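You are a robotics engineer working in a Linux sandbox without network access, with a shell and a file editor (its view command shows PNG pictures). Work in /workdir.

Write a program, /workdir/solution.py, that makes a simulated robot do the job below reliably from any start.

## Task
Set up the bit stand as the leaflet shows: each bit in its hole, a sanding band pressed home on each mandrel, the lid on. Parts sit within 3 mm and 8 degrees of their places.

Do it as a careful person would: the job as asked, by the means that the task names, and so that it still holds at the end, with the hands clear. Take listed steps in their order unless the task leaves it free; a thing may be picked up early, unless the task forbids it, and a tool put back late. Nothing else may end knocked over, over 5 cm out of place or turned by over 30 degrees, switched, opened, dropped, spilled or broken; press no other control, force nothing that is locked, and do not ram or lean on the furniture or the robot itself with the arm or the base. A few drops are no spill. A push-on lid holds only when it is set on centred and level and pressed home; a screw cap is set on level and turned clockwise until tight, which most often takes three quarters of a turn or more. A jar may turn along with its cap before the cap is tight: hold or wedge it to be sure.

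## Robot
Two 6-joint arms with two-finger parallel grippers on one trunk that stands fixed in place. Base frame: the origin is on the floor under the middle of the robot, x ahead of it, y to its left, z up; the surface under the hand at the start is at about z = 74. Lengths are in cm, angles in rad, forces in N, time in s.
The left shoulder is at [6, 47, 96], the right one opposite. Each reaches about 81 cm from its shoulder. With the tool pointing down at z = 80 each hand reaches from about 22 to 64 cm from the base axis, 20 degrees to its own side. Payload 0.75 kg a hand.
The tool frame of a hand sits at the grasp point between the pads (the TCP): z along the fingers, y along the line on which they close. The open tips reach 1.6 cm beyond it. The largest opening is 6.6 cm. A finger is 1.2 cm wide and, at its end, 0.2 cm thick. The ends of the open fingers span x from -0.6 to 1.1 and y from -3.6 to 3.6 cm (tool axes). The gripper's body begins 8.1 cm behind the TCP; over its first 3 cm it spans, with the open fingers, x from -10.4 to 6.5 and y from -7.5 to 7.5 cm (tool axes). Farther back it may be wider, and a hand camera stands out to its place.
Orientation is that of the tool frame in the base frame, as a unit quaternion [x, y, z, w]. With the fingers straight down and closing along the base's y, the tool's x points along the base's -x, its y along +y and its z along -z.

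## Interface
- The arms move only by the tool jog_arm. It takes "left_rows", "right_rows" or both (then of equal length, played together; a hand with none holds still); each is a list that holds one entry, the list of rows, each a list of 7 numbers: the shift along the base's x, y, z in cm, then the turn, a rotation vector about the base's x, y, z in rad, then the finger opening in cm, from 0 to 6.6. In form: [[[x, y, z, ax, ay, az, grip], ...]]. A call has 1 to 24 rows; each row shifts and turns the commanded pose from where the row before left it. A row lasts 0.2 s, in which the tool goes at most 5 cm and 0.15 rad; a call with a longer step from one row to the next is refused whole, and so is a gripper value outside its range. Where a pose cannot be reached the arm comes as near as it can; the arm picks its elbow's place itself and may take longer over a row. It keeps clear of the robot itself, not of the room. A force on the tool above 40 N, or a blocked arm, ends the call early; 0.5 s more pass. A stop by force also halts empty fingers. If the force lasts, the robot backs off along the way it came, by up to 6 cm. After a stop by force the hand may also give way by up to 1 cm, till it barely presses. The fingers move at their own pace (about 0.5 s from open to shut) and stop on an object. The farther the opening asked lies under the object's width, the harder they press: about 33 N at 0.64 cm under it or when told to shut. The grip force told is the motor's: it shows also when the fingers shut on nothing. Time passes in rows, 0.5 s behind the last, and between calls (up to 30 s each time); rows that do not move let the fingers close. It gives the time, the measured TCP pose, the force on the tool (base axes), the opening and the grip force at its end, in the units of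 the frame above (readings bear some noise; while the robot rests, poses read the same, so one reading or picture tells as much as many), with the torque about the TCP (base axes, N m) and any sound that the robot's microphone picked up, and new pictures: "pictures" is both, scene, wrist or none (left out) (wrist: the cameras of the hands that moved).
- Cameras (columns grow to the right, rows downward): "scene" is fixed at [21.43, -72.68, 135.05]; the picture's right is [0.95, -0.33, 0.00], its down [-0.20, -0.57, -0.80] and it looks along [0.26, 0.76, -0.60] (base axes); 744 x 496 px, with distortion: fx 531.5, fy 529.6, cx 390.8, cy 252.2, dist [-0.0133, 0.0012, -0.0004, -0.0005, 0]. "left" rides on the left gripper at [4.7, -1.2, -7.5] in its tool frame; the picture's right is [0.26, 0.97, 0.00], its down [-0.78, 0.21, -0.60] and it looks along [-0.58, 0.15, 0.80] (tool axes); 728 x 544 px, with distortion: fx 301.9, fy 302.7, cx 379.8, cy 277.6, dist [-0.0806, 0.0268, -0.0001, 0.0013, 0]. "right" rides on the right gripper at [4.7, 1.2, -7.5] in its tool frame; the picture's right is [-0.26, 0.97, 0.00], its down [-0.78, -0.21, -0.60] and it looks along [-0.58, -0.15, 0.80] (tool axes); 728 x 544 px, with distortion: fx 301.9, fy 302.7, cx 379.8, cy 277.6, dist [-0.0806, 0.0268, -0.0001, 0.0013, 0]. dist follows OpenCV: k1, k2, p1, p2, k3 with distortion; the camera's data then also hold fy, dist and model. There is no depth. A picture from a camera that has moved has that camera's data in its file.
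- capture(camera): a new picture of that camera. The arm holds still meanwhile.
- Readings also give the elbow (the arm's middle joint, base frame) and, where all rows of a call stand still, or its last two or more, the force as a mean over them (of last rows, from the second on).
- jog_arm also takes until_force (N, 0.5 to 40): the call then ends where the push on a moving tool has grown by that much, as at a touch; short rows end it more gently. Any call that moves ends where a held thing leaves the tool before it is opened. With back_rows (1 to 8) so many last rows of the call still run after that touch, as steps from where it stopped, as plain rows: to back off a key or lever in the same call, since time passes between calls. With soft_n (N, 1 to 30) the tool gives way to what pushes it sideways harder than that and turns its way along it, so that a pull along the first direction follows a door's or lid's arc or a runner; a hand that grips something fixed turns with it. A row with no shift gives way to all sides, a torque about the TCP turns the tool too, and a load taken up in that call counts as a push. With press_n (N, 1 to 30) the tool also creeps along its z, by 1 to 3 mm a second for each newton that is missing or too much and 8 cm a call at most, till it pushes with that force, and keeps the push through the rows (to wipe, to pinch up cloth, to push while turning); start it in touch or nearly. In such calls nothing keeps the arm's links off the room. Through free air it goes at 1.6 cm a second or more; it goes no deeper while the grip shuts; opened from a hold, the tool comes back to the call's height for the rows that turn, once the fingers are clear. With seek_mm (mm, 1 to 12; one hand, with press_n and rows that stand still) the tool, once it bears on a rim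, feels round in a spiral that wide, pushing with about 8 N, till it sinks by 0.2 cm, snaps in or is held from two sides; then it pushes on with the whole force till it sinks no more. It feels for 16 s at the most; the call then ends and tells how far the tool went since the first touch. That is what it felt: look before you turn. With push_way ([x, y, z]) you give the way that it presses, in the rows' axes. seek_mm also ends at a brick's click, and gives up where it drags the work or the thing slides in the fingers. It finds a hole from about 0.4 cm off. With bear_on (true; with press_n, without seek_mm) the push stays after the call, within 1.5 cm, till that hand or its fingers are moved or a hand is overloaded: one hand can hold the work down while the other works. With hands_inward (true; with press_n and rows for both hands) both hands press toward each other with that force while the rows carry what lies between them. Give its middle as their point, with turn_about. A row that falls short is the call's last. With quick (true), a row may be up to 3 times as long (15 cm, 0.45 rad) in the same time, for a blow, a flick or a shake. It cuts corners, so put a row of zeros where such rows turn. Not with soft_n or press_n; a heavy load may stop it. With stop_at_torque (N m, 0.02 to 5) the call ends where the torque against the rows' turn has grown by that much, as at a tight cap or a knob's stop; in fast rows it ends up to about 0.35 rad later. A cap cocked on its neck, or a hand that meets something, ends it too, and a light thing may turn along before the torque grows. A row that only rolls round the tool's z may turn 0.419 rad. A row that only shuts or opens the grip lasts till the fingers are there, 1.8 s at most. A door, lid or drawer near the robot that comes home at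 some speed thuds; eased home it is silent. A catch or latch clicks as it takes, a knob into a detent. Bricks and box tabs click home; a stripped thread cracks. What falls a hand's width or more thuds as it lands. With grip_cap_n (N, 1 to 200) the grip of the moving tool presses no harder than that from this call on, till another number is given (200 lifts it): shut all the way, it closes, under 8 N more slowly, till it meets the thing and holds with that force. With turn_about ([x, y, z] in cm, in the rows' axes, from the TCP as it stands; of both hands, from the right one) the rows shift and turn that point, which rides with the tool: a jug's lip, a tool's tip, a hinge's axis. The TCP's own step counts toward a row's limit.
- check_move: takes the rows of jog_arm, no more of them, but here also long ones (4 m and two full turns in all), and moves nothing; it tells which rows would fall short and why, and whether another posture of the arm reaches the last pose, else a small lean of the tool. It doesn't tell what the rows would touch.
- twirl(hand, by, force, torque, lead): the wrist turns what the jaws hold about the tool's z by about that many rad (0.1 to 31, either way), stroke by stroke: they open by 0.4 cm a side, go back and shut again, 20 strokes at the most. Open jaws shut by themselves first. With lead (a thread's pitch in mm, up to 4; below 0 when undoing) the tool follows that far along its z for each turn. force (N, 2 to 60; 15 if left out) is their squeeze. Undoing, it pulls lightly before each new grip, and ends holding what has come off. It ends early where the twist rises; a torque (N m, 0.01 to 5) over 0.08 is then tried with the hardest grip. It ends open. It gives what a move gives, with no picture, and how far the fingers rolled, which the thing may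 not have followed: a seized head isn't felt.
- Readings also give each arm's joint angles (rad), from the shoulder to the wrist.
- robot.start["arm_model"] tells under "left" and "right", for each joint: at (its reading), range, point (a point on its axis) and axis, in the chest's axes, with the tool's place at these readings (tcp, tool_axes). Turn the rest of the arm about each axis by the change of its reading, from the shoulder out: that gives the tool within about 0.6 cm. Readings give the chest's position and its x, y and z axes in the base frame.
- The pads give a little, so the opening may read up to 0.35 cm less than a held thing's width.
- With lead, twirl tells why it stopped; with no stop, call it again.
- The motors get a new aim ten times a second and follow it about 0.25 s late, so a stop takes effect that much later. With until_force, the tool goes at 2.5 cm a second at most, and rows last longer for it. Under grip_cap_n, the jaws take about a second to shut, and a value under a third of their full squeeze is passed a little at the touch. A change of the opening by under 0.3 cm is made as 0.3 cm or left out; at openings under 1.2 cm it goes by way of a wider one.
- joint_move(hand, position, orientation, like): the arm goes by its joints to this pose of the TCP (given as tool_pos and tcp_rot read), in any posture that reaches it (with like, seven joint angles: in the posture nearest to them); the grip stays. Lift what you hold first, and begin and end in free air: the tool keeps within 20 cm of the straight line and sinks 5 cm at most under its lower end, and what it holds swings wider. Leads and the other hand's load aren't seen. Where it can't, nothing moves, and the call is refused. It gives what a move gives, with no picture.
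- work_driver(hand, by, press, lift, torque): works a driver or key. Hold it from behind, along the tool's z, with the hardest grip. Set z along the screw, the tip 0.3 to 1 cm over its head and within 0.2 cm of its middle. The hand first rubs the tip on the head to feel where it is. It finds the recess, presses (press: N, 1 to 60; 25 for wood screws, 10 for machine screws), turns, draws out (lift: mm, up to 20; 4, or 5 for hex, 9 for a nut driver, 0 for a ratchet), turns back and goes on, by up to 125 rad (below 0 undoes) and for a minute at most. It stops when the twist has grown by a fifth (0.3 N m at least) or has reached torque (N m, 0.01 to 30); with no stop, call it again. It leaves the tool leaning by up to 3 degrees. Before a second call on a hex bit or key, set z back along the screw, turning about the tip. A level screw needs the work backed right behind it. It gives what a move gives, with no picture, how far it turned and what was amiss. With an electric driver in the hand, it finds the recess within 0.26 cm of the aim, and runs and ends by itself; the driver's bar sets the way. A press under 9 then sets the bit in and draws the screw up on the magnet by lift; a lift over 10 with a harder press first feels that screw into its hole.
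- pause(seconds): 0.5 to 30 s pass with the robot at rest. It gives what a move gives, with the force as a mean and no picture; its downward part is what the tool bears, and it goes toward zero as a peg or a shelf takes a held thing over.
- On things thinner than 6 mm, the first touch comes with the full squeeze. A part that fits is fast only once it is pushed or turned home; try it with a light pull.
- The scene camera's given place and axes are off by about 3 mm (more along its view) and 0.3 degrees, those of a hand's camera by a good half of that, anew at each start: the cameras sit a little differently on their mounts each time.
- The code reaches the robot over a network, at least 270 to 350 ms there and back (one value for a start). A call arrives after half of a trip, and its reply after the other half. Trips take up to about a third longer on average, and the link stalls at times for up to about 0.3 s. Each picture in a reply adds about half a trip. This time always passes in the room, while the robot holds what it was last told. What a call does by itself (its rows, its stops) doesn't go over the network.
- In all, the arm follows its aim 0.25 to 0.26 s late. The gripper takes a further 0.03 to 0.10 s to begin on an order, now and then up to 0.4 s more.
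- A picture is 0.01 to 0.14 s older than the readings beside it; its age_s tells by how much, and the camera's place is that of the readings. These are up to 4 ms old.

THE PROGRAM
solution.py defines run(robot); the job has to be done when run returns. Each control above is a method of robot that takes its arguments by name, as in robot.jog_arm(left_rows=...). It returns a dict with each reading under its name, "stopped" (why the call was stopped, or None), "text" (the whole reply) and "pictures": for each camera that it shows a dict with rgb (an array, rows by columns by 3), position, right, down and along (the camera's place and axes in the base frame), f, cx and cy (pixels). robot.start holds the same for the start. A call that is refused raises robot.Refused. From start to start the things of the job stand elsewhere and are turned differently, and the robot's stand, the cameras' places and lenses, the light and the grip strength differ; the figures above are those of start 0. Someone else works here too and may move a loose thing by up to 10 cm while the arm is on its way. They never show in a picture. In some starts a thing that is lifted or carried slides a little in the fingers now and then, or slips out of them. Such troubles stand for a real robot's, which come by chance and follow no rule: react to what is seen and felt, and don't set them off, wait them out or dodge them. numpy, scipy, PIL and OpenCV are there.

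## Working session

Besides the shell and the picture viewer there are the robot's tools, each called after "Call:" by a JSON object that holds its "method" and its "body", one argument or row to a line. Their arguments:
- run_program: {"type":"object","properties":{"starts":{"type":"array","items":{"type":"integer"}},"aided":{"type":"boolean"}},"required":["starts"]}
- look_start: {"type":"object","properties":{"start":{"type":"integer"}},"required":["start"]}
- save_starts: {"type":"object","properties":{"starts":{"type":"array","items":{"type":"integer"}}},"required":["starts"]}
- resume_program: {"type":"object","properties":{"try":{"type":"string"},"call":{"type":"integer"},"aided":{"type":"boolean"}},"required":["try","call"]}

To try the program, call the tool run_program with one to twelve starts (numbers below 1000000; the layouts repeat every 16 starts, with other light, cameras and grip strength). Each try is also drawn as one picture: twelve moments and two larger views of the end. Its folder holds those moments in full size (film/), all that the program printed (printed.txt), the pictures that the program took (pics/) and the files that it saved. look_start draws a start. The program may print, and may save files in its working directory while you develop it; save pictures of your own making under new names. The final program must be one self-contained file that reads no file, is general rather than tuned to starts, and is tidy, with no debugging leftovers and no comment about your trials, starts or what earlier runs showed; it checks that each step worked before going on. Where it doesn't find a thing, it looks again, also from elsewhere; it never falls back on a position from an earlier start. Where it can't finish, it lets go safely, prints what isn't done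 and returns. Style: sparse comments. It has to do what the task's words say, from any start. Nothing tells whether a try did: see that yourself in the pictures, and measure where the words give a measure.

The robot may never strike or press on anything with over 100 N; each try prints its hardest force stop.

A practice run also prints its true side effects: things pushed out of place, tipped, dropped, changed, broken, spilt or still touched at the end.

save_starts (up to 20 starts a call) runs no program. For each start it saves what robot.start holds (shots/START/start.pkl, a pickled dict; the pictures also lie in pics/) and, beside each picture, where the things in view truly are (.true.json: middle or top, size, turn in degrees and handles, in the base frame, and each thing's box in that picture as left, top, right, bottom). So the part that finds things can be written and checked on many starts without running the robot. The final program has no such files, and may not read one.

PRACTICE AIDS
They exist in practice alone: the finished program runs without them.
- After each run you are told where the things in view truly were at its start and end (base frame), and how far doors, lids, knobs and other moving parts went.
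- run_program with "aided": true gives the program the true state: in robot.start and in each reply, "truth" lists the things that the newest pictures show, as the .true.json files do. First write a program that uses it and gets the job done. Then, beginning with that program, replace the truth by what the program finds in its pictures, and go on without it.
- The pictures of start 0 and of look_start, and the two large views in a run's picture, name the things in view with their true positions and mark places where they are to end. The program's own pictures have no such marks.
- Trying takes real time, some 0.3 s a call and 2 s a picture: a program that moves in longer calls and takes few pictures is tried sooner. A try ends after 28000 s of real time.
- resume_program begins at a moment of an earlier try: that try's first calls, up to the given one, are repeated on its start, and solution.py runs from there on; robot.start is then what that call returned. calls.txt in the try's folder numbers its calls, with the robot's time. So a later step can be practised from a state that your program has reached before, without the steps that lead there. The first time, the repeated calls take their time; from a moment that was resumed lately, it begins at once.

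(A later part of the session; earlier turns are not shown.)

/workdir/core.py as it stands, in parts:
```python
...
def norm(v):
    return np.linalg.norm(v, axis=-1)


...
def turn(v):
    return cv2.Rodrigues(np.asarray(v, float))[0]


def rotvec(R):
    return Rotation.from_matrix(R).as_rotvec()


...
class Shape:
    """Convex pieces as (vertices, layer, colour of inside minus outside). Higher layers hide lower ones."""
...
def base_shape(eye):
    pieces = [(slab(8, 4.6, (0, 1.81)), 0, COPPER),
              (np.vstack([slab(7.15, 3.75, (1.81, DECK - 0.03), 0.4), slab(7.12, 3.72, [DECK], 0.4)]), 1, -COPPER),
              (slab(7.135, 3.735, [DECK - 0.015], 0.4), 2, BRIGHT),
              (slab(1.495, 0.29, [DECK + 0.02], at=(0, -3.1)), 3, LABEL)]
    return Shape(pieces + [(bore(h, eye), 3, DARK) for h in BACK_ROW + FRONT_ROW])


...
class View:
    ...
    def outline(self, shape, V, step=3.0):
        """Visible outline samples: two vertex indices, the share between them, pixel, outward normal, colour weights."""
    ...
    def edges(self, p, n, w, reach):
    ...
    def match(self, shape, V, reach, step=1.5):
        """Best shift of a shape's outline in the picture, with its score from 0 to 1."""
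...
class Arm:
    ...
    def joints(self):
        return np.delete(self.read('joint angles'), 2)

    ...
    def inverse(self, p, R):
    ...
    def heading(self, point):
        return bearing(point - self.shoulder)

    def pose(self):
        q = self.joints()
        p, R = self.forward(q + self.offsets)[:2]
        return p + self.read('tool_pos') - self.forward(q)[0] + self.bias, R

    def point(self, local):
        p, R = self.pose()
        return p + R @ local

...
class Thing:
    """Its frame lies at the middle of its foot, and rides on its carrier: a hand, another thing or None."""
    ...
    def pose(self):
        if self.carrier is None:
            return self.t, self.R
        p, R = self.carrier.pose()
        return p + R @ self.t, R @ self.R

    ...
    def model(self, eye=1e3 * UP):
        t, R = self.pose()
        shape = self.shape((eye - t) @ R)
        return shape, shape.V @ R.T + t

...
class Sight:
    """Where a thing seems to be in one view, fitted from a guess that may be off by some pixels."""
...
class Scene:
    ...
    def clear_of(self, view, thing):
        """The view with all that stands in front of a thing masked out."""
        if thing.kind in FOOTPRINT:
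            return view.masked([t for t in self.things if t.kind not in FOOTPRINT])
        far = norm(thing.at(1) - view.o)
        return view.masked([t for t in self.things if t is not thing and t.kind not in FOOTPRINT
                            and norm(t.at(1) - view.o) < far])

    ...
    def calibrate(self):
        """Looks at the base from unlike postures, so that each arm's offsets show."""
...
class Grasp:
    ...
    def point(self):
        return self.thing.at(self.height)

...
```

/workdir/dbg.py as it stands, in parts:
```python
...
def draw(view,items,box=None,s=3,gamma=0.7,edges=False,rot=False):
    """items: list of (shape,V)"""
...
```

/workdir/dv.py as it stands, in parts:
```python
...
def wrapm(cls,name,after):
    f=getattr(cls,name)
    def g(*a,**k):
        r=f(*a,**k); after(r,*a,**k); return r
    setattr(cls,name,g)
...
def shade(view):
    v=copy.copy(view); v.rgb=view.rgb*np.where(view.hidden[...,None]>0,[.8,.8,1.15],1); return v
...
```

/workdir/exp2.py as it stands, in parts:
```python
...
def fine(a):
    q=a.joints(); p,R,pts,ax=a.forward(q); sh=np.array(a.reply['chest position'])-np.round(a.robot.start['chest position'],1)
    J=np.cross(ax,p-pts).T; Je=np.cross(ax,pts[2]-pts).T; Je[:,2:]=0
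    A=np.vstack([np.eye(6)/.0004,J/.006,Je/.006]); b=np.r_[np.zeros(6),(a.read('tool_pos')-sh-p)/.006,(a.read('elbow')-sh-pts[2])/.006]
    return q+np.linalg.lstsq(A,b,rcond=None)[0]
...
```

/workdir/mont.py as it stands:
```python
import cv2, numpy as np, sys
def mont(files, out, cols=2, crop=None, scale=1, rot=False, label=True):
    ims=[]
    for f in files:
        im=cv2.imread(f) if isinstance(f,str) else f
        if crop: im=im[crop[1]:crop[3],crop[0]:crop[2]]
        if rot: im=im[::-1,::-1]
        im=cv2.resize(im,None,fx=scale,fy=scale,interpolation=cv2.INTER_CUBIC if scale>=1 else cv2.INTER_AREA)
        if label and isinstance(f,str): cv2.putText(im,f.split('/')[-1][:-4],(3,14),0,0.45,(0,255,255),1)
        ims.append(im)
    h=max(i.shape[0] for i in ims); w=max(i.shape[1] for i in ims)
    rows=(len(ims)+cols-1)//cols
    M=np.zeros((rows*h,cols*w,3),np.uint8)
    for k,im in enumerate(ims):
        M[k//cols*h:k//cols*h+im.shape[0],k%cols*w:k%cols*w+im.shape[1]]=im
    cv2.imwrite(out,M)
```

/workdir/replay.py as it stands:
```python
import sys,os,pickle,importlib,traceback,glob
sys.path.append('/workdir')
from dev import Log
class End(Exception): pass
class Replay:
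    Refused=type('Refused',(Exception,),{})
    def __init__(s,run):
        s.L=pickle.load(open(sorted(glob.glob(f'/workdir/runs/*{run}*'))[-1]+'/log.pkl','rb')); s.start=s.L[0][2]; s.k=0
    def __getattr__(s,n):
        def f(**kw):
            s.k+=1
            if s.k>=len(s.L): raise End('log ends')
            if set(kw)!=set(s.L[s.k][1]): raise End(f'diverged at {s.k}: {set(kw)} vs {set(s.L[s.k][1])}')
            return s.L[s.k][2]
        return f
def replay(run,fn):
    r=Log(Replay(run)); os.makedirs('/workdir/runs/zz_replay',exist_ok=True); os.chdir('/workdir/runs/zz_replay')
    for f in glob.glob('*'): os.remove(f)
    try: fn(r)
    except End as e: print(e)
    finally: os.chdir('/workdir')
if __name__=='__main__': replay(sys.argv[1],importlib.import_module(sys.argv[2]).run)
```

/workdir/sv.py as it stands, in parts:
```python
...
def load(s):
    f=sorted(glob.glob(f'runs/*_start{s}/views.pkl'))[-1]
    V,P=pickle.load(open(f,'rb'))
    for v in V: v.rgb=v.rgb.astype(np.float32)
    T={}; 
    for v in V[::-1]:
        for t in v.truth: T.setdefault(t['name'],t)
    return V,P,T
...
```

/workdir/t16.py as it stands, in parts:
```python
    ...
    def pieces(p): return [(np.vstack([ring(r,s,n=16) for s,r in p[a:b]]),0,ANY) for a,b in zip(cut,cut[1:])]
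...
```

Call:
{"method": "resume_program", "body": {
  "try": "026_start14",
  "call": 302,
  "aided": true
}}

```text
start 14: the program ran to its end; ended at 919 s after 145 calls; force stops 0; side effects: fb band2 is still touched; picture: runs/028_start14/film.png
truly, at the start (base frame, cm): bit stand base middle [48.9, 0.5, 75.3], turned 7.0 degrees; ceramic flame bit middle [51.1, 24.6, 77.1], turned -90.0 degrees; carbide barrel bit middle [47.1, 31.9, 77.0], turned -90.0 degrees; silicone polisher bit middle [47.0, 21.1, 77.2], turned -90.0 degrees; nylon brush bit middle [51.0, 28.3, 77.1], turned -90.0 degrees; band mandrel middle [47.1, 28.3, 77.0], turned -90.0 degrees; band mandrel middle [47.1, 24.7, 77.0], turned -90.0 degrees; band mandrel middle [51.1, 31.8, 77.0], turned -90.0 degrees; band mandrel middle [51.1, 21.0, 77.0], turned -90.0 degrees; bit stand lid middle [53.7, -26.8, 77.7], turned -89.0 degrees; brown sanding band middle [48.0, -10.4, 74.4], turned -33.0 degrees; pink sanding band middle [39.7, -14.9, 74.4], turned 84.0 degrees; blue sanding band middle [42.1, -11.9, 74.4], turned -117.0 degrees; bit board middle [49.1, 26.4, 75.2], turned -90.0 degrees; band board middle [50.7, -26.9, 74.6], turned -89.0 degrees
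truly, at the end (base frame, cm): bit stand base middle [48.9, 0.5, 75.3], turned 7.0 degrees; ceramic flame bit middle [51.1, 24.8, 77.1], turned -89.0 degrees; carbide barrel bit middle [47.0, 31.9, 77.0], turned -89.0 degrees; silicone polisher bit middle [47.0, 21.2, 77.2], turned -89.0 degrees; nylon brush bit middle [51.0, 28.4, 77.1], turned -89.0 degrees; band mandrel middle [47.0, 2.0, 77.0], turned -116.0 degrees; band mandrel middle [43.7, 1.5, 77.0], turned -113.0 degrees; band mandrel middle [53.7, 2.9, 77.0], turned -87.0 degrees; band mandrel middle [50.5, 2.3, 76.9], turned -114.0 degrees; bit stand lid middle [53.7, -26.8, 77.7], turned -89.0 degrees; brown sanding band middle [48.0, -10.4, 74.4], turned -33.0 degrees; pink sanding band middle [50.6, 2.3, 79.5], turned -78.0 degrees; blue sanding band middle [42.1, -11.9, 74.4], turned -117.0 degrees; bit board middle [49.0, 26.5, 75.2], turned -89.0 degrees; bit stand leaflet middle [78.1, 2.7, 87.3], turned -104.0 degrees; band board middle [50.7, -26.9, 74.6], turned -89.0 degrees
```

```bash
cd /workdir && cut -c1-200 runs/028_start14/out.txt | sed 's/array//g'; ls runs/028_start14/d*
```

```text
   refine pink band 0.78 axis [-0.99  0.13 -0.  ] t [ 39.58 -15.05  74.4 ]  #1
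   refine pink band 0.12 axis [0. 0. 1.] t [ 38.93 -15.14  74.  ]  #2
studied [ 38.93 -14.97  74.4 ] 172.62824003113457 [([39.7, -14.9, 74.4], 90, 84.0)]
   refine pink band 0.61 axis [-0.99  0.13  0.  ] t [ 39.39 -14.88  74.43]  #3
   refine pink band 0.34 axis [0. 0. 1.] t [ 38.43 -14.73  73.99]  #4
   refine pink band 0.72 axis [-1.    0.09  0.  ] t [ 39.43 -14.86  74.48]  #5
   sink True [-0.04  0.12 -1.61] push -0.2 calls 11
   refine pink band 0.63 axis [-0.99  0.1   0.  ] t [ 39.5  -14.88  74.37]  #6
   sink False [-0.12  0.03  4.64] push 6.7 calls 5
   refine pink band 0.72 axis [-0.99  0.12  0.  ] t [ 39.61 -14.91  74.3 ]  #7
   grip 0 {'grip_cap_n': 3} 0.73 22.8
   grip 0 {'grip_cap_n': 6} 0.73 22.9
   grip 0 {'grip_cap_n': 12} 0.73 23.5
picked [([39.7, -15.0, 76.4], 91, 83.0)] [ 38.95 -14.91  76.31]
   refine pink band 0.58 axis [-0.01  0.02  1.  ] t [0.02 0.01 1.85] ('R', ([ 0.7 ,  0.  , -0.71]), 'w', 0.73, 'F', ([-0.8, -1.4,  2. ])) #8
   refine mandrel 0.24 axis [-0.02  0.01  1.  ] t [1.71 1.69 1.  ]  #9
[([49.9, 2.3, 82.1], 178, -72.0)] [49.18  2.24 82.19] [-0.01  0.02  1.  ]
   sink True [-0.43  1.62 -1.86] push 0.4 calls 10
   refine pink band 0.90 axis [-0.02  0.03  1.  ] t [0.04 0.03 1.81] ('R', ([ 0.7 , -0.01, -0.71]), 'w', 0.73, 'F', ([-1.6, -3. ,  2.1])) #10
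   refine mandrel 0.27 axis [-0.02  0.02  1.  ] t [1.71 1.69 1.  ]  #11
   sink True [ 0.63 -0.17 -0.11] push -0.5 calls 6
   sink True [-1.   -1.34 -1.94] push 0.6 calls 11
   refine pink band 0.91 axis [-0.01 -0.01  1.  ] t [0.06 0.04 1.76] ('R', ([ 0.7 , -0.01, -0.71]), 'w', 0.73, 'F', ([-3.9, -5.7,  3.8])) #12
   refine mandrel 0.19 axis [-0.02 -0.    1.  ] t [1.71 1.7  1.  ]  #13
   sink True [0.07 0.87 0.03] push 0.3 calls 3
   sink True [-1.06  0.3  -0.37] push -0.6 calls 10
   refine pink band 0.88 axis [-0.02 -0.03  1.  ] t [0.07 0.04 1.75] ('R', ([ 0.7 , -0.01, -0.72]), 'w', 0.73, 'F', ([-0.2, -1.1,  2.2])) #14
   refine mandrel 0.21 axis [-0.02 -0.01  1.  ] t [1.71 1.71 1.  ]  #15
   sink True [-0.61 -0.72 -1.55] push 0.0 calls 4
   sink True [ 0.09 -0.01 -0.05] push -0.2 calls 4
   refine pink band 0.90 axis [-0.03 -0.03  1.  ] t [0.07 0.04 1.74] ('R', ([ 0.7 , -0.01, -0.72]), 'w', 0.73, 'F', ([-0.9, -1.4,  2.4])) #16
   refine mandrel 0.29 axis [-0.02 -0.02  1.  ] t [1.71 1.71 1.  ]  #17
   sink True [-0.7   0.81  0.27] push -0.2 calls 5
   sink True [-1.32 -0.19 -1.55] push 2.0 calls 8
   refine pink band 0.91 axis [-0. -0.  1.] t [0.08 0.04 1.72] ('R', ([ 0.7 , -0.01, -0.72]), 'w', 0.73, 'F', ([-3.4, -4.2,  2.5])) #18
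   refine mandrel 0.17 axis [-0.04 -0.03  1.  ] t [1.72 1.72 1.  ]  #19
   sink True [0.54 0.12 0.22] push 2.7 calls 7
   refine pink band 0.90 axis [-0.01 -0.02  1.  ] t [0.09 0.03 1.73] ('R', ([ 0.69,  0.  , -0.72]), 'w', 0.73, 'F', ([-1.5, -1.3,  3.9])) #20
   refine mandrel 0.26 axis [-0.04 -0.04  1.  ] t [1.73 1.72 1.  ]  #21
off [0.09 0.06 0.23] [([50.4, 2.4, 79.6], 179, -74.0)]
   sink False [1.9  1.51 5.14] push 6.7 calls 5
   refine pink band 0.91 axis [-0.03 -0.03  1.  ] t [0.08 0.03 1.74] ('R', ([ 0.7 , -0.  , -0.72]), 'w', 0.73, 'F', ([3.3, 4.6, 7.5])) #22
off [0.18 0.11 0.18] [([50.5, 2.5, 79.6], 179, -74.0)]
   sink False [ 0.91 -0.03  7.11] push 8.1 calls 4
   refine pink band 0.92 axis [-0.03 -0.03  1.  ] t [0.07 0.03 1.75] ('R', ([ 0.7 , -0.  , -0.72]), 'w', 0.73, 'F', ([ 2.4,  1.5, 10.3])) #23
off [ 0.11 -0.01  0.15] [([50.4, 2.3, 79.6], 179, -74.0)]
   sink False [1.3  0.46 9.4 ] push 10.7 calls 4
   refine pink band 0.88 axis [-0.03 -0.04  1.  ] t [0.07 0.03 1.75] ('R', ([ 0.7 ,  0.  , -0.71]), 'w', 0.73, 'F', ([ 1. ,  1.4, 12.4])) #24
off [0.1  0.05 0.15] [([50.4, 2.4, 79.6], 179, -74.0)]
   sink False [ 1.14  0.91 11.9 ] push 14.3 calls 1
   refine pink band 0.88 axis [-0.04 -0.03  1.  ] t [0.06 0.04 1.76] ('R', ([ 0.7 , -0.01, -0.71]), 'w', 0.73, 'F', ([-1.6, -1.4, 14.7])) #25
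off [0.12 0.1  0.14] [([50.4, 2.4, 79.6], 179, -75.0)]
   sink False [ 1.67  1.81 14.47] push 15.5 calls 1
   refine pink band 0.88 axis [-0.03 -0.03  1.  ] t [0.06 0.04 1.74] ('R', ([ 0.71, -0.01, -0.7 ]), 'w', 0.73, 'F', ([-0.5, -2.2, 15.4])) #26
off [0.15 0.16 0.14] [([50.5, 2.5, 79.6], 179, -75.0)]
   sink False [ 3.08  0.33 14.17] push 16.8 calls 4
   refine pink band 0.94 axis [ 0.04 -0.01  1.  ] t [0.09 0.01 1.75] ('R', ([ 0.77, -0.01, -0.64]), 'w', 0.72, 'F', ([ 2.9,  0.9, 18.4])) #27
off [ 0.35  0.06 -0.11] [([50.6, 2.4, 79.5], 177, -78.0)]
runs/028_start14/d001_pink_band.jpg
runs/028_start14/d002_pink_band.jpg
runs/028_start14/d003_pink_band.jpg
runs/028_start14/d004_pink_band.jpg
runs/028_start14/d005_pink_band.jpg
runs/028_start14/d006_pink_band.jpg
runs/028_start14/d007_pink_band.jpg
runs/028_start14/d008_pink_band.jpg
runs/028_start14/d009_mandrel.jpg
runs/028_start14/d010_pink_band.jpg
runs/028_start14/d011_mandrel.jpg
runs/028_start14/d012_pink_band.jpg
runs/028_start14/d013_mandrel.jpg
runs/028_start14/d014_pink_band.jpg
runs/028_start14/d015_mandrel.jpg
runs/028_start14/d016_pink_band.jpg
runs/028_start14/d017_mandrel.jpg
runs/028_start14/d018_pink_band.jpg
runs/028_start14/d019_mandrel.jpg
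runs/028_start14/d020_pink_band.jpg
runs/028_start14/d021_mandrel.jpg
runs/028_start14/d022_pink_band.jpg
runs/028_start14/d023_pink_band.jpg
runs/028_start14/d024_pink_band.jpg
runs/028_start14/d025_pink_band.jpg
runs/028_start14/d026_pink_band.jpg
runs/028_start14/d027_pink_band.jpg
```

```bash
cd /workdir && python -c "
from mont import *
r='runs/028_start14/'
mont([r+f for f in ['d007_pink_band.jpg','d009_mandrel.jpg','d011_mandrel.jpg','d020_pink_band.jpg','d021_mandrel.jpg','d027_pink_band.jpg']],'v/a.jpg',2,scale=0.85)"
```

```text
(no output)
```

View /workdir/v/a.jpg

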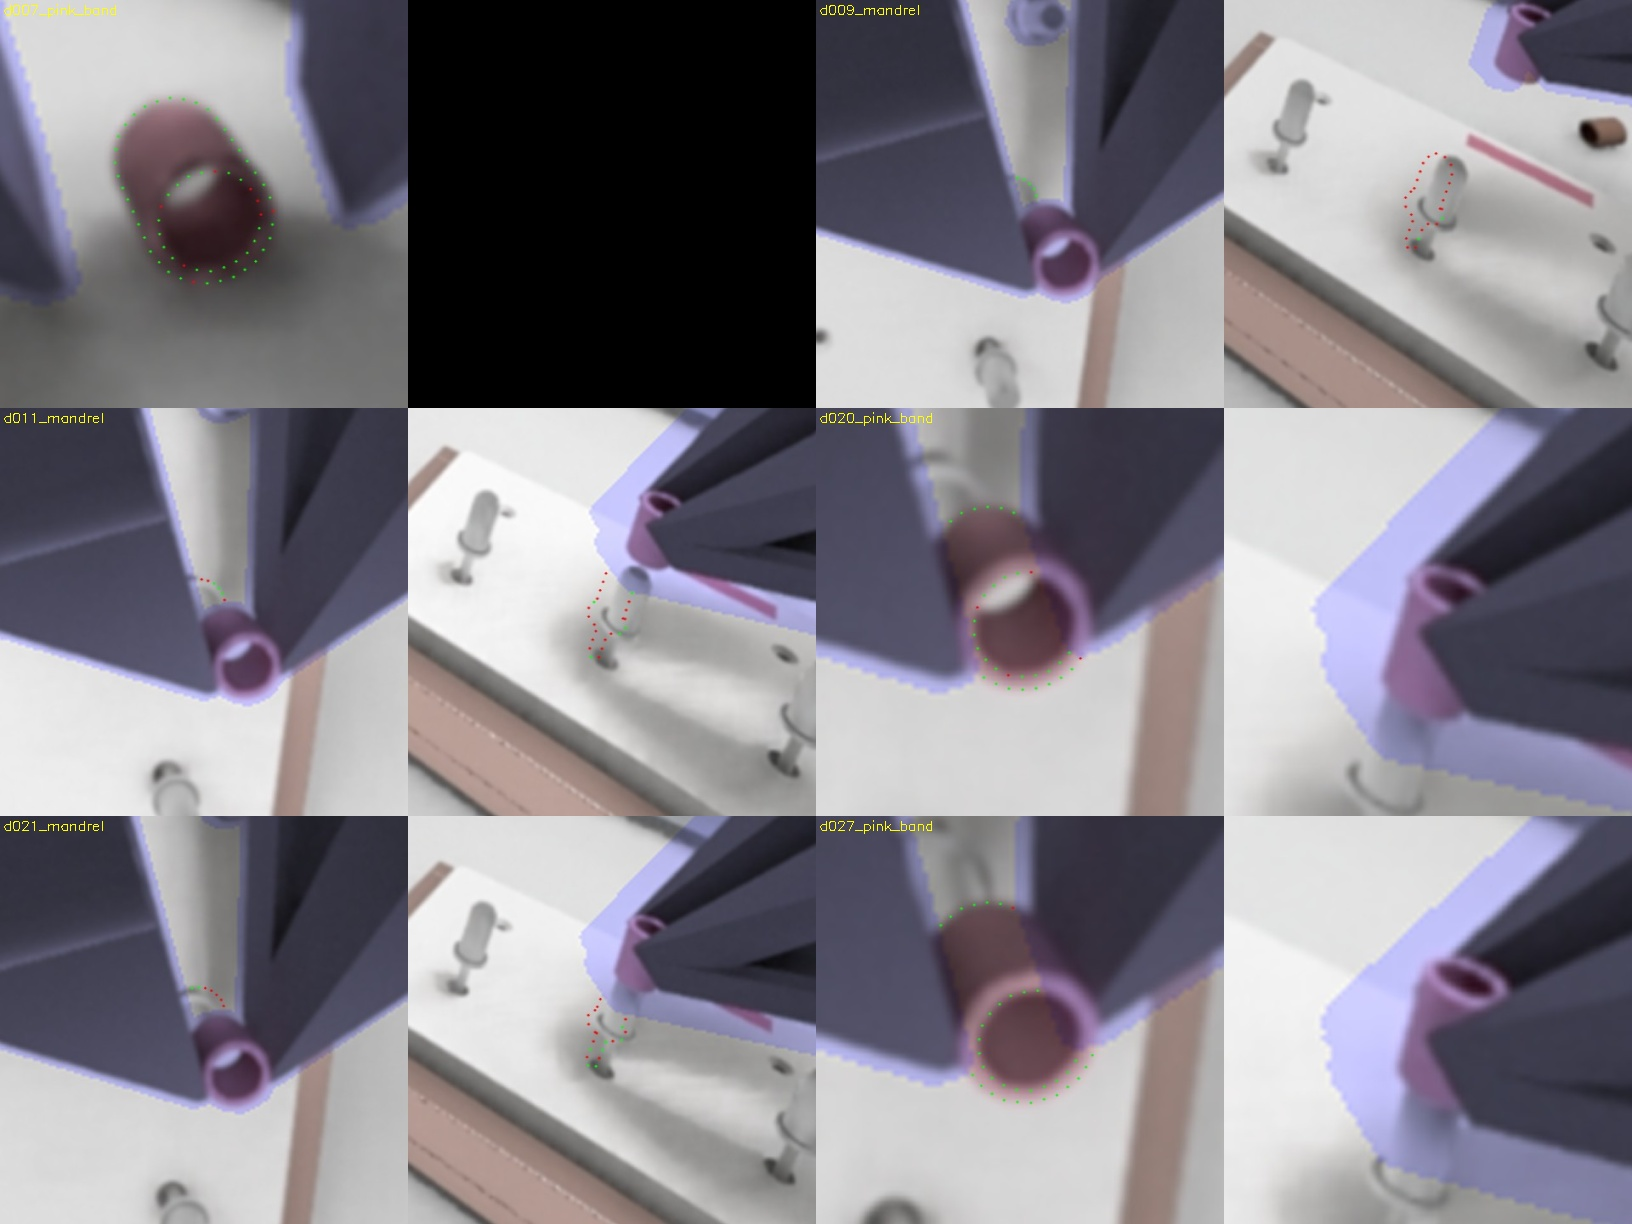

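```bash
cd /workdir && cat > rr.py <<'E'
"""replay helper: python rr.py run exp -> runs exp offline with hooks"""
from replay import *
import dv, io, contextlib
from dv import *
def go(run,exp,quiet=True):
    m=importlib.import_module(exp)
    with contextlib.redirect_stdout(io.StringIO() if quiet else sys.stdout):
        replay(run,m.run)
E
cat > t39.py <<'E'
from rr import *
out=sys.stdout; n=[0]
def reg(r,S,view,thing,*a,**k):
    n[0]+=1
    s=Sight(S.clear_of(view,thing),thing,0,(0.15,0.005))
    print(n[0],view.arm.side,r,'%.2f %d'%(s.score,s.count),view.arm.bias*10,np.sqrt(np.diag(s.cover))*[10,10,10,1e3,1e3,1e3],file=out)
    if n[0] in (1,2,12): cv2.imwrite(f'/workdir/v/r{n[0]}.jpg',dbg.draw(shade(S.clear_of(view,thing)),[thing.model(view.o)],(100,0,728,400),1.6,rot=True))
wrapm(Scene,'register',reg)
go('028_start14','exp11')
E
python t39.py | head -14;python -c "
from mont import *
mont(['v/r1.jpg','v/r2.jpg'],'v/a.jpg',2,scale=0.85)"
```

```text
1 right True 0.49 194 [ 0.37 -0.27 -0.25] [0.07 0.12 0.13 3.75 3.64 2.49]
2 left True 0.46 176 [-6.43  1.75  9.15] [0.2  0.4  0.31 2.55 3.11 3.03]
3 right True 0.49 220 [ 0.18 -0.52 -0.04] [0.06 0.1  0.1  3.3  2.97 2.18]
4 left True 0.46 140 [-6.45  1.83  9.3 ] [0.24 0.46 0.4  3.26 3.24 3.1 ]
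5 left True 0.46 140 [-6.45  1.83  9.3 ] [0.24 0.46 0.4  3.26 3.24 3.1 ]
6 right True 0.50 226 [-0.14 -0.53 -0.07] [0.06 0.1  0.09 3.22 2.91 2.11]
7 left True 0.43 142 [-6.67  2.01  9.25] [0.22 0.42 0.35 3.24 3.11 3.06]
8 left True 0.43 142 [-6.67  2.01  9.25] [0.22 0.42 0.35 3.24 3.11 3.06]
9 right True 0.49 222 [-0.05 -0.32 -0.07] [0.06 0.1  0.1  3.22 3.   2.17]
10 left True 0.44 146 [-7.16  2.32  9.71] [0.22 0.42 0.34 3.19 3.09 3.06]
11 left True 0.44 146 [-7.16  2.32  9.71] [0.22 0.42 0.34 3.19 3.09 3.06]
12 right True 0.49 218 [ 0.22 -0.32 -0.13] [0.06 0.1  0.1  3.25 3.03 2.2 ]
13 left True 0.44 147 [-7.19  2.39  9.39] [0.23 0.43 0.35 3.11 3.07 3.07]
14 left True 0.44 147 [-7.19  2.39  9.39] [0.23 0.43 0.35 3.11 3.07 3.07]
```

View /workdir/v/a.jpg

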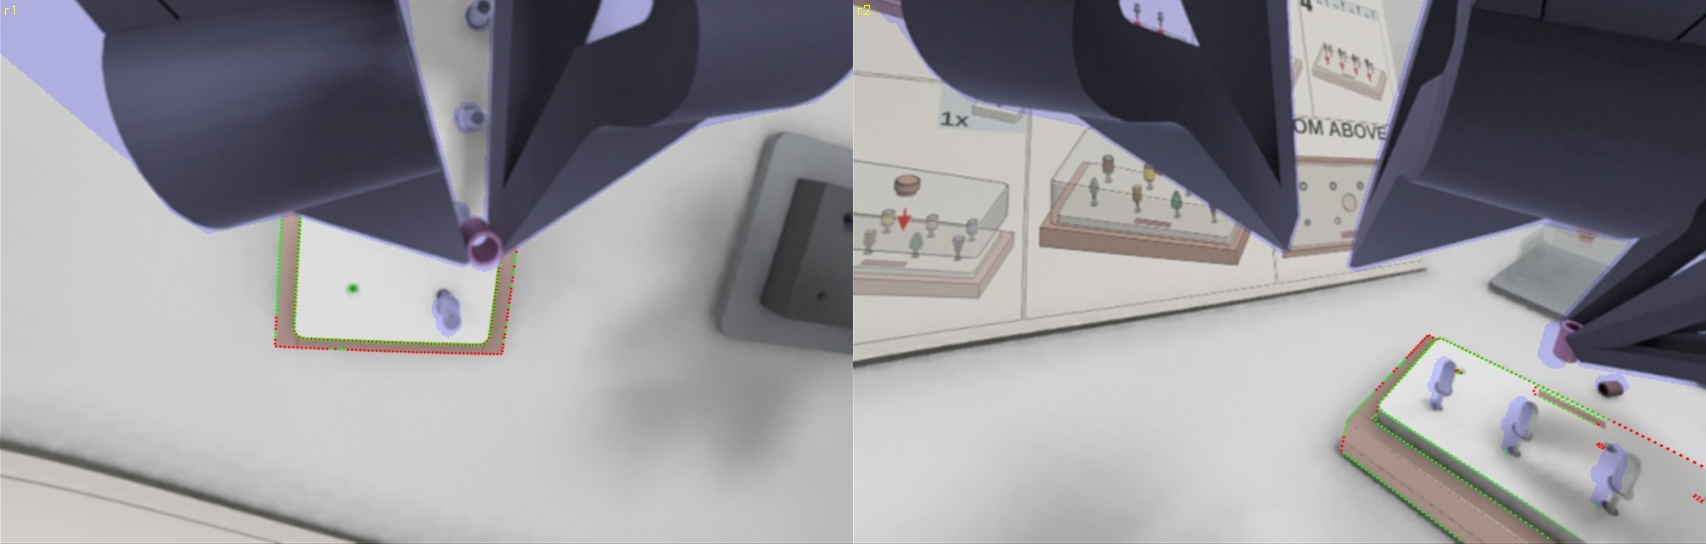

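```bash
cd /workdir && cat > t40.py <<'E'
from rr import *
out=sys.stdout; n=[0]
_r=Scene.register
def reg(S,view,thing,*a,**k):
    n[0]+=1
    if n[0]<=2:
        v=S.clear_of(view,thing); print(view.arm.side,'match',v.match(*thing.model(v.o),12,2),file=out)
        ims=[dbg.draw(shade(v),[thing.model(view.o)],(100,0,728,400),1.6,rot=True)]
        for search,sig in ((0,(0.15,0.005)),(0,(0.4,0.02)),(12,(0.4,0.02)),(12,(0.15,0.005)),(12,(0.25,0.008))):
            s=Sight(v,thing,search,sig); t,R=thing.pose()
            print(search,sig,'%.2f %d'%(s.score,s.count),(s.t-t)*10,rotvec(s.R@R.T)*1e3,file=out)
            if search==0 and sig[0]<.2: ims.append(dbg.draw(shade(v),[Thing('base',s.t,s.R).model(view.o)],(100,0,728,400),1.6,rot=True))
        cv2.imwrite(f'/workdir/v/r{n[0]}.jpg',np.hstack(ims))
    return _r(S,view,thing,*a,**k)
Scene.register=reg
go('028_start14','exp11')
E
python t40.py | head -14;python -c "
from mont import *
mont(['v/r2.jpg'],'v/a.jpg',1,scale=0.85)"
```

```text
right match (array([-2,  0]), np.float64(0.49562802834224434))
0 (0.15, 0.005) 0.49 193 [-0.05  0.71  0.17] [ 2.57 -1.88 -1.35]
0 (0.4, 0.02) 0.49 193 [-0.06  0.72  0.12] [ 5.02 -3.58 -0.97]
12 (0.4, 0.02) 0.49 193 [-0.07  0.73  0.11] [ 5.57 -3.95 -0.84]
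12 (0.15, 0.005) 0.49 193 [-0.05  0.72  0.14] [ 6.17 -2.35 -0.55]
12 (0.25, 0.008) 0.49 193 [-0.06  0.72  0.12] [ 5.78 -3.35 -0.77]
left match (array([2, 0]), np.float64(0.3877866320331997))
0 (0.15, 0.005) 0.43 166 [-0.35  1.74  0.33] [-4.52  1.55 -5.06]
0 (0.4, 0.02) 0.45 175 [ 2.21 -4.56 -4.12] [-32.78   9.35 -20.76]
12 (0.4, 0.02) 0.45 176 [ 2.4  -5.03 -4.43] [-35.31  11.45 -22.2 ]
12 (0.15, 0.005) 0.42 165 [-0.39  1.82  0.4 ] [-5.1   2.5  -6.88]
12 (0.25, 0.008) 0.46 177 [ 1.57 -3.   -3.02] [-25.05   6.21 -17.07]
```

View /workdir/v/a.jpg

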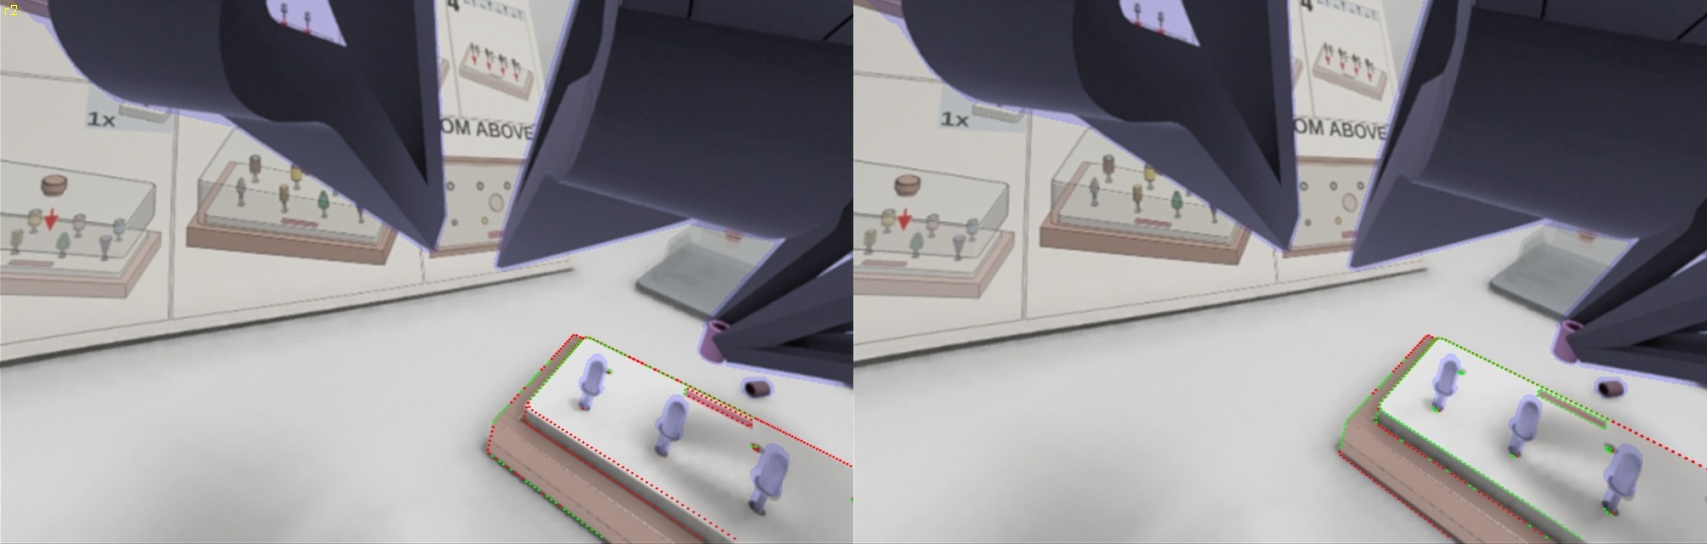

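```bash
cd /workdir && cat > t41.py <<'E'
from rr import *
out=sys.stdout; rec=[]
def reg(r,S,view,thing,*a,**k):
    if thing.kind!='base' or not r: return
    v=S.clear_of(view,thing); t,R=thing.pose(); eye=(v.o-t)@R
    full=base_shape(eye); fine=Shape(full.pieces[2:]); V=fine.V@R.T
    x,sc,cov,cnt=fit([v],fine,lambda x:V@turn(x[3:]).T+t+x[:3],[.15]*3+[.006]*3,reaches=(3,2,1.5))
    if cnt<70: return
    W=full.V@R.T@turn(x[3:]).T+t+x[:3]
    i,j,tt,p,n,w=v.outline(full,W,3.0); s,c=v.edges(p,n,w,3)
    X=full.V[i]*(1-tt)+full.V[j]*tt; piece=np.searchsorted(full.first,i,'right')-1
    d=norm(X-eye); el=(eye[2]-X[:,2])/d
    for a in zip(piece,X[:,2],s,c,d,el): rec.append(a)
wrapm(Scene,'register',reg)
for run in sys.argv[1:]:
    L=pickle.load(open(f'/workdir/runs/{run}/log.pkl','rb'))
    def f(robot): S=Scene(robot); S.calibrate()
    with contextlib.redirect_stdout(io.StringIO()):
        try: replay(run,f)
        except Exception as e: print(e,file=out)
A=np.array(rec); print(A.shape)
for name,m in (('copper bottom',(A[:,0]==0)&(A[:,1]<.01)),('copper top',(A[:,0]==0)&(A[:,1]>1.8)),('copper vert',(A[:,0]==0)&(A[:,1]>.01)&(A[:,1]<1.8)),('deck foot',(A[:,0]==1)&(A[:,1]<1.82)),('deck1 top',(A[:,0]==1)&(A[:,1]>2.5)),('deck2',A[:,0]==2),('label',A[:,0]==3),('holes',A[:,0]>3)):
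    B=A[m]; g=B[:,3]>0.2
    print(name,len(B),'found %.2f w %.2f'%(g.mean(),B[:,3].mean()),'px',np.percentile(B[g,2],[10,50,90]),'by el',[ '%.2f'%np.median(B[g&(B[:,5]>a)&(B[:,5]<b),2]) for a,b in ((0,.65),(.65,.8),(.8,.9),(.9,1)) if (g&(B[:,5]>a)&(B[:,5]<b)).any()])
E
python t41.py 026_start14 026_start13 026_start4
```

```text
(25364, 6)
copper bottom 2719 found 0.53 w 0.23 px [-2.6  -1.52 -0.65] by el ['-1.27', '-1.74', '-1.63', '-1.34']
copper top 4109 found 0.69 w 0.25 px [-0.41  0.01  0.49] by el ['-0.01', '0.07', '-0.02', '-0.05']
copper vert 365 found 0.62 w 0.23 px [-1.75 -0.85  0.09] by el ['-0.68', '-1.15', '-0.98', '-0.78']
deck foot 3000 found 0.89 w 0.34 px [-1.38 -0.52 -0.  ] by el ['-0.70', '-0.92', '-0.45', '-0.30']
deck1 top 4287 found 0.37 w 0.13 px [-0.15  0.04  0.33] by el ['0.03', '0.06', '0.04', '0.04']
deck2 7407 found 0.97 w 0.94 px [-0.14  0.03  0.2 ] by el ['0.02', '0.03', '0.06', '-0.01']
label 1316 found 0.99 w 0.99 px [-0.36 -0.06  0.2 ] by el ['-0.08', '-0.06', '-0.05', '-0.03']
holes 1992 found 0.97 w 0.96 px [-0.3   0.06  0.77] by el ['0.30', '-0.04', '0.01', '0.06']
```

```bash
cd /workdir && cat > t42.py <<'E'
from rr import *
out=sys.stdout; D.pics=False
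def traced(f):
    def g(arm,local,goal,*a,**k):
        F=rz(arm.heading(goal)); old=Arm.shift
        print('sink q',arm.joints(),(arm.point(local)-goal)@F*10,file=out)
        def sh(s,*m,**kw):
            c0=s.inverse(s.aim_p,s.aim_R); q0=s.joints(); r=old(s,*m,**kw); c1=s.inverse(s.aim_p,s.aim_R); q1=s.joints()
            print('   mv %5.1f %5.1f %5.1f'%tuple(m[0]@F*10),' at %5.1f %5.1f %5.1f  '%tuple((arm.point(local)-goal)@F*10),' | '.join('%4.1f %2.0f'%(1e3*(c1-c0)[j],1e3*(q1-q0)[j]) for j in range(6)),file=out); return r
        Arm.shift=sh
        try: return f(arm,local,goal,*a,**k)
        finally: Arm.shift=old
    return g
Arm.sink=traced(Arm.sink)
go(sys.argv[1],sys.argv[2])
E
python t42.py 028_start14 exp11 | sed -n 19,78p
```

```text
sink q [ 0.97  0.82  1.27 -0.87  0.49 -1.88] [-4.09  2.38 17.4 ]
   mv   2.0  -1.5  -3.0  at  -4.9   0.4  11.8   -3.4 -4 | 11.6  8 | -11.7 -2 |  2.1  0 | -2.2 -2 | -4.2  0
   mv   2.4  -0.7  -1.5  at  -2.5  -1.3   9.9   -1.9 -3 | 10.4 11 | -15.2 -12 |  8.6  4 |  1.6 -1 | -10.7 -7
   mv   1.2   1.7  -1.5  at  -0.7  -0.9   7.8    3.0  0 |  7.5  8 | -9.5 -10 |  1.3  0 |  3.2  0 |  0.2  0
   mv   0.4   0.5  -1.5  at  -0.0  -1.0   6.8    0.8  0 |  4.2  6 | -2.8 -6 | -2.7  0 | -0.4  0 |  3.4  0
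   mv   0.0   0.5  -1.5  at  -0.3  -0.9   5.1    0.9  0 |  3.1  3 | -0.6  0 | -4.5 -4 | -1.0  0 |  5.6  5
   mv   0.1   0.5  -1.5  at  -0.2  -1.4   3.1    0.8  0 |  3.5  4 | -1.3 -1 | -3.9 -5 | -0.8  0 |  4.8  7
   mv   0.1   0.7  -1.5  at  -0.5  -0.7   1.1    1.3  2 |  3.4  3 | -1.2  0 | -4.2 -5 | -0.5  0 |  5.5  7
   mv   0.2   0.5  -1.5  at   0.3   0.5   1.0    0.9  1 |  3.9  4 | -2.1 -2 | -3.3 -5 | -0.4 -4 |  4.2  7
   mv  -0.1  -2.0  -1.5  at   1.2   1.3   0.9   -3.7  0 |  1.6  0 |  2.5  0 | -4.6 -6 | -5.1 -5 |  3.0  3
   mv  -0.6  -0.7  -1.4  at   0.9   1.4  -1.9   -1.1  0 |  0.7  5 |  4.2  0 | -7.4 -3 | -3.7 -2 |  7.6  4
sink q [ 0.97  0.87  1.24 -0.89  0.48 -1.86] [0.18 1.11 4.48]
   mv  -0.1  -0.6  -1.5  at   0.6   1.0   4.1   -1.0  0 |  2.4  2 |  0.9  0 | -4.9 -3 | -2.7 -3 |  4.8  3
   mv  -0.3  -0.5  -1.5  at   1.6   0.6   4.2   -0.8  0 |  1.8  1 |  2.2  0 | -6.2 -9 | -2.9 -4 |  6.4  9
   mv  -0.8  -0.3  -1.5  at   2.0   0.2   4.1   -0.4 -1 |  0.4  0 |  5.1  0 | -9.0 -7 | -3.5 -3 |  9.7  7
   mv  -1.0  -0.1  -1.5  at   0.6  -0.2   2.1    0.0  0 | -0.3  0 |  6.5  7 | -10.6 -12 | -3.6 -5 | 11.7 16
   mv  -0.3   0.9  -1.5  at   0.5  -0.5   1.4    1.8  0 |  2.5  2 |  0.8  2 | -6.6 -6 | -0.6  0 |  8.3  5
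   mv  -0.3   1.4  -1.5  at   0.3  -0.6  -0.1    2.7  0 |  2.7  2 |  0.3  0 | -6.5  0 |  0.2  0 |  8.8  2
sink q [ 0.96  0.83  1.25 -0.81  0.47 -1.91] [-0.7  -0.55 16.48]
   mv   0.3   1.9  -3.0  at  -0.4  -0.9  15.1    3.6  0 |  7.4  4 | -3.3  0 | -8.9 -12 | -0.3 -2 | 11.8 15
   mv   0.2   0.5  -3.0  at   0.3  -0.6  13.7    0.8  0 |  6.4  3 | -1.3  0 | -8.7 -6 | -2.7 -3 | 10.0  7
   mv  -0.2   0.3  -3.0  at   0.6  -0.1  10.7    0.6  2 |  5.3  7 |  0.9 -2 | -10.5 -13 | -3.6 -4 | 11.9 16
   mv  -0.3   0.2  -1.5  at   0.9   0.5   9.7    0.4  0 |  1.9  4 |  1.9  0 | -6.6 -7 | -2.2 -3 |  7.5  9
   mv  -0.4  -2.1  -1.5  at   1.9   1.2   9.6   -3.9  0 |  0.6  0 |  4.5  0 | -6.1 -6 | -5.8 -7 |  4.5  3
   mv  -1.0  -0.6  -1.5  at   1.6   1.0   8.6   -1.0  0 | -0.4  1 |  6.6  4 | -10.0 -10 | -4.5 -4 | 10.5 12
   mv  -0.8  -0.5  -1.5  at   1.1   0.7   7.5   -0.8  0 |  0.2  0 |  5.5  5 | -9.3 -7 | -4.0 -3 |  9.8  6
   mv  -0.5  -0.4  -1.5  at  -1.4  -0.0   3.7   -0.6 -2 |  1.1  0 |  3.7 12 | -8.1 -14 | -3.3 -7 |  8.5 15
   mv   0.7   0.0  -1.5  at  -1.7  -0.3   2.9   -0.1  0 |  5.1  0 | -4.5  0 | -1.0  3 | -0.4  0 |  1.0 -3
   mv   0.8   1.0  -1.5  at  -2.1  -0.3   0.7    1.7  0 |  5.9  4 | -6.3  0 | -0.4  0 |  1.3  0 |  1.4  0
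   mv   1.1   0.6  -1.2  at  -1.7  -0.1  -1.9    1.0  0 |  5.9  9 | -7.4 -5 |  2.1  0 |  1.6  0 | -1.7  2
sink q [ 0.96  0.86  1.26 -0.89  0.44 -1.83] [-0.63  0.4   4.33]
   mv   0.3  -1.7  -1.5  at  -0.6   0.5   3.5   -3.3  0 |  3.3  4 | -1.0 -3 | -2.1  0 | -3.7  0 |  0.4  0
   mv   0.3  -0.3  -1.5  at  -0.3   0.6   1.4   -0.6  0 |  3.8  5 | -1.9 -4 | -3.1 -2 | -1.6  0 |  3.0  1
   mv   0.1  -0.3  -1.5  at   0.7   0.5   0.0   -0.6  0 |  3.3  5 | -1.0 -5 | -3.9  0 | -1.8  0 |  4.0  0
sink q [ 0.96  0.85  1.25 -0.87  0.45 -1.85] [ 2.76 -0.28  9.95]
   mv  -1.4   1.5  -1.5  at   3.8  -1.2  10.7    3.1 -2 | -1.0  0 |  7.9  0 | -14.0 -18 | -2.1 -3 | 17.1 23
   mv  -1.9   0.6  -1.5  at   1.0  -1.6   6.2    1.5  0 | -2.9  0 | 11.7 14 | -16.7 -21 | -4.2 -5 | 19.2 23
   mv  -0.5   0.8  -1.5  at   0.6  -0.8   5.4    1.6  2 |  1.6  0 |  2.6  4 | -8.6 -7 | -1.3 -2 | 10.3  7
   mv  -0.3   0.4  -1.5  at   0.7  -0.2   5.6    0.8  2 |  2.1  0 |  1.5  1 | -7.2 -7 | -1.6 -2 |  8.3  8
   mv  -0.3   0.3  -1.5  at   0.3  -0.3   4.6    0.7  0 |  2.0  2 |  1.9  4 | -7.5 -8 | -1.7 -3 |  8.6 11
   mv  -0.1   0.3  -1.5  at   0.5  -0.2   4.6    0.6  0 |  2.6  0 |  0.5  0 | -6.2 -5 | -1.4 -2 |  7.2  7
   mv  -0.3   0.1  -1.5  at   0.5  -0.3   4.3    0.3  0 |  2.2  0 |  1.5  2 | -7.0 -4 | -1.8  0 |  7.9  1
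   mv  -0.2   0.2  -1.5  at   0.1  -0.3   2.9    0.4  0 |  2.3  2 |  1.2  3 | -6.9 -14 | -1.7 -5 |  7.7 16
   mv  -0.1   0.1  -1.5  at  -0.2  -0.1   1.4    0.3  0 |  2.8  1 |  0.1  2 | -5.8 -7 | -1.4 -2 |  6.5  9
   mv   0.1   0.1  -1.5  at  -0.5   1.0  -0.4    0.1  1 |  3.4  4 | -1.1  0 | -4.6 -5 | -1.2  0 |  5.0  9
sink q [ 0.96  0.86  1.28 -0.96  0.43 -1.74] [-0.23  1.14  4.61]
   mv   0.1  -2.8  -1.5  at   0.1   0.9   3.9   -5.4 -1 |  2.4  2 |  1.1  0 | -4.0 -2 | -5.7 -5 |  1.1  0
   mv  -0.0  -0.5  -1.5  at  -0.0   0.6   3.3   -0.9  0 |  2.8  0 |  0.2  1 | -5.5 -7 | -2.2 -2 |  5.5  3
   mv   0.0  -0.3  -1.5  at  -0.2   0.3   1.5   -0.6 -2 |  3.0  3 | -0.2  2 | -5.3 -9 | -1.9 -5 |  5.4  7
   mv   0.1  -0.5  -1.5  at  -0.9  -0.0  -1.6   -0.9  0 |  3.3  4 | -0.8  0 | -4.6 -1 | -2.0  0 |  4.4  4
sink q [ 0.96  0.85  1.29 -0.95  0.42 -1.76] [-0.38 -1.46  3.73]
   mv   0.2   1.9  -1.5  at  -0.2  -1.2   2.8    3.7  0 |  4.2  2 | -2.7 -2 | -4.8 -3 |  1.8  0 |  7.4  6
   mv   0.1   0.6  -1.5  at   0.2  -1.9   2.8    1.1  0 |  3.5  2 | -1.3  0 | -5.0 -11 | -0.4  0 |  6.1 14
   mv  -0.1   1.0  -1.5  at   0.1   0.2   1.4    1.8  4 |  3.1  2 | -0.4  0 | -6.2 -7 | -0.1  0 |  7.8  8
   mv  -0.1  -0.5  -1.5  at   0.1  -0.1  -0.1   -0.9  0 |  2.6  3 |  0.5  0 | -5.8 -7 | -2.3  0 |  5.8  6
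sink q [ 0.96  0.85  1.29 -0.98  0.42 -1.72] [ 0.45 -0.13  5.68]
   mv  -0.2   0.4  -1.5  at   0.9  -0.3   5.2    0.9  0 |  2.5  2 |  0.9  0 | -7.0 -7 | -1.1 -3 |  8.2 10
   mv  -0.5   0.7  -1.5  at   1.5  -0.4   4.4    1.4  0 |  1.9  3 |  2.1  0 | -8.6 -12 | -1.1  0 | 10.2 16
   mv  -0.7   0.4  -1.5  at   1.2   0.5   4.0    0.9  1 |  1.0  0 |  4.0  0 | -10.4 -7 | -1.9  0 | 11.8  7
   mv  -0.6  -2.1  -1.5  at   0.3   0.9   1.9   -3.9  0 |  0.5  2 |  5.1  7 | -9.7 -9 | -5.5 -5 |  8.2  5
```

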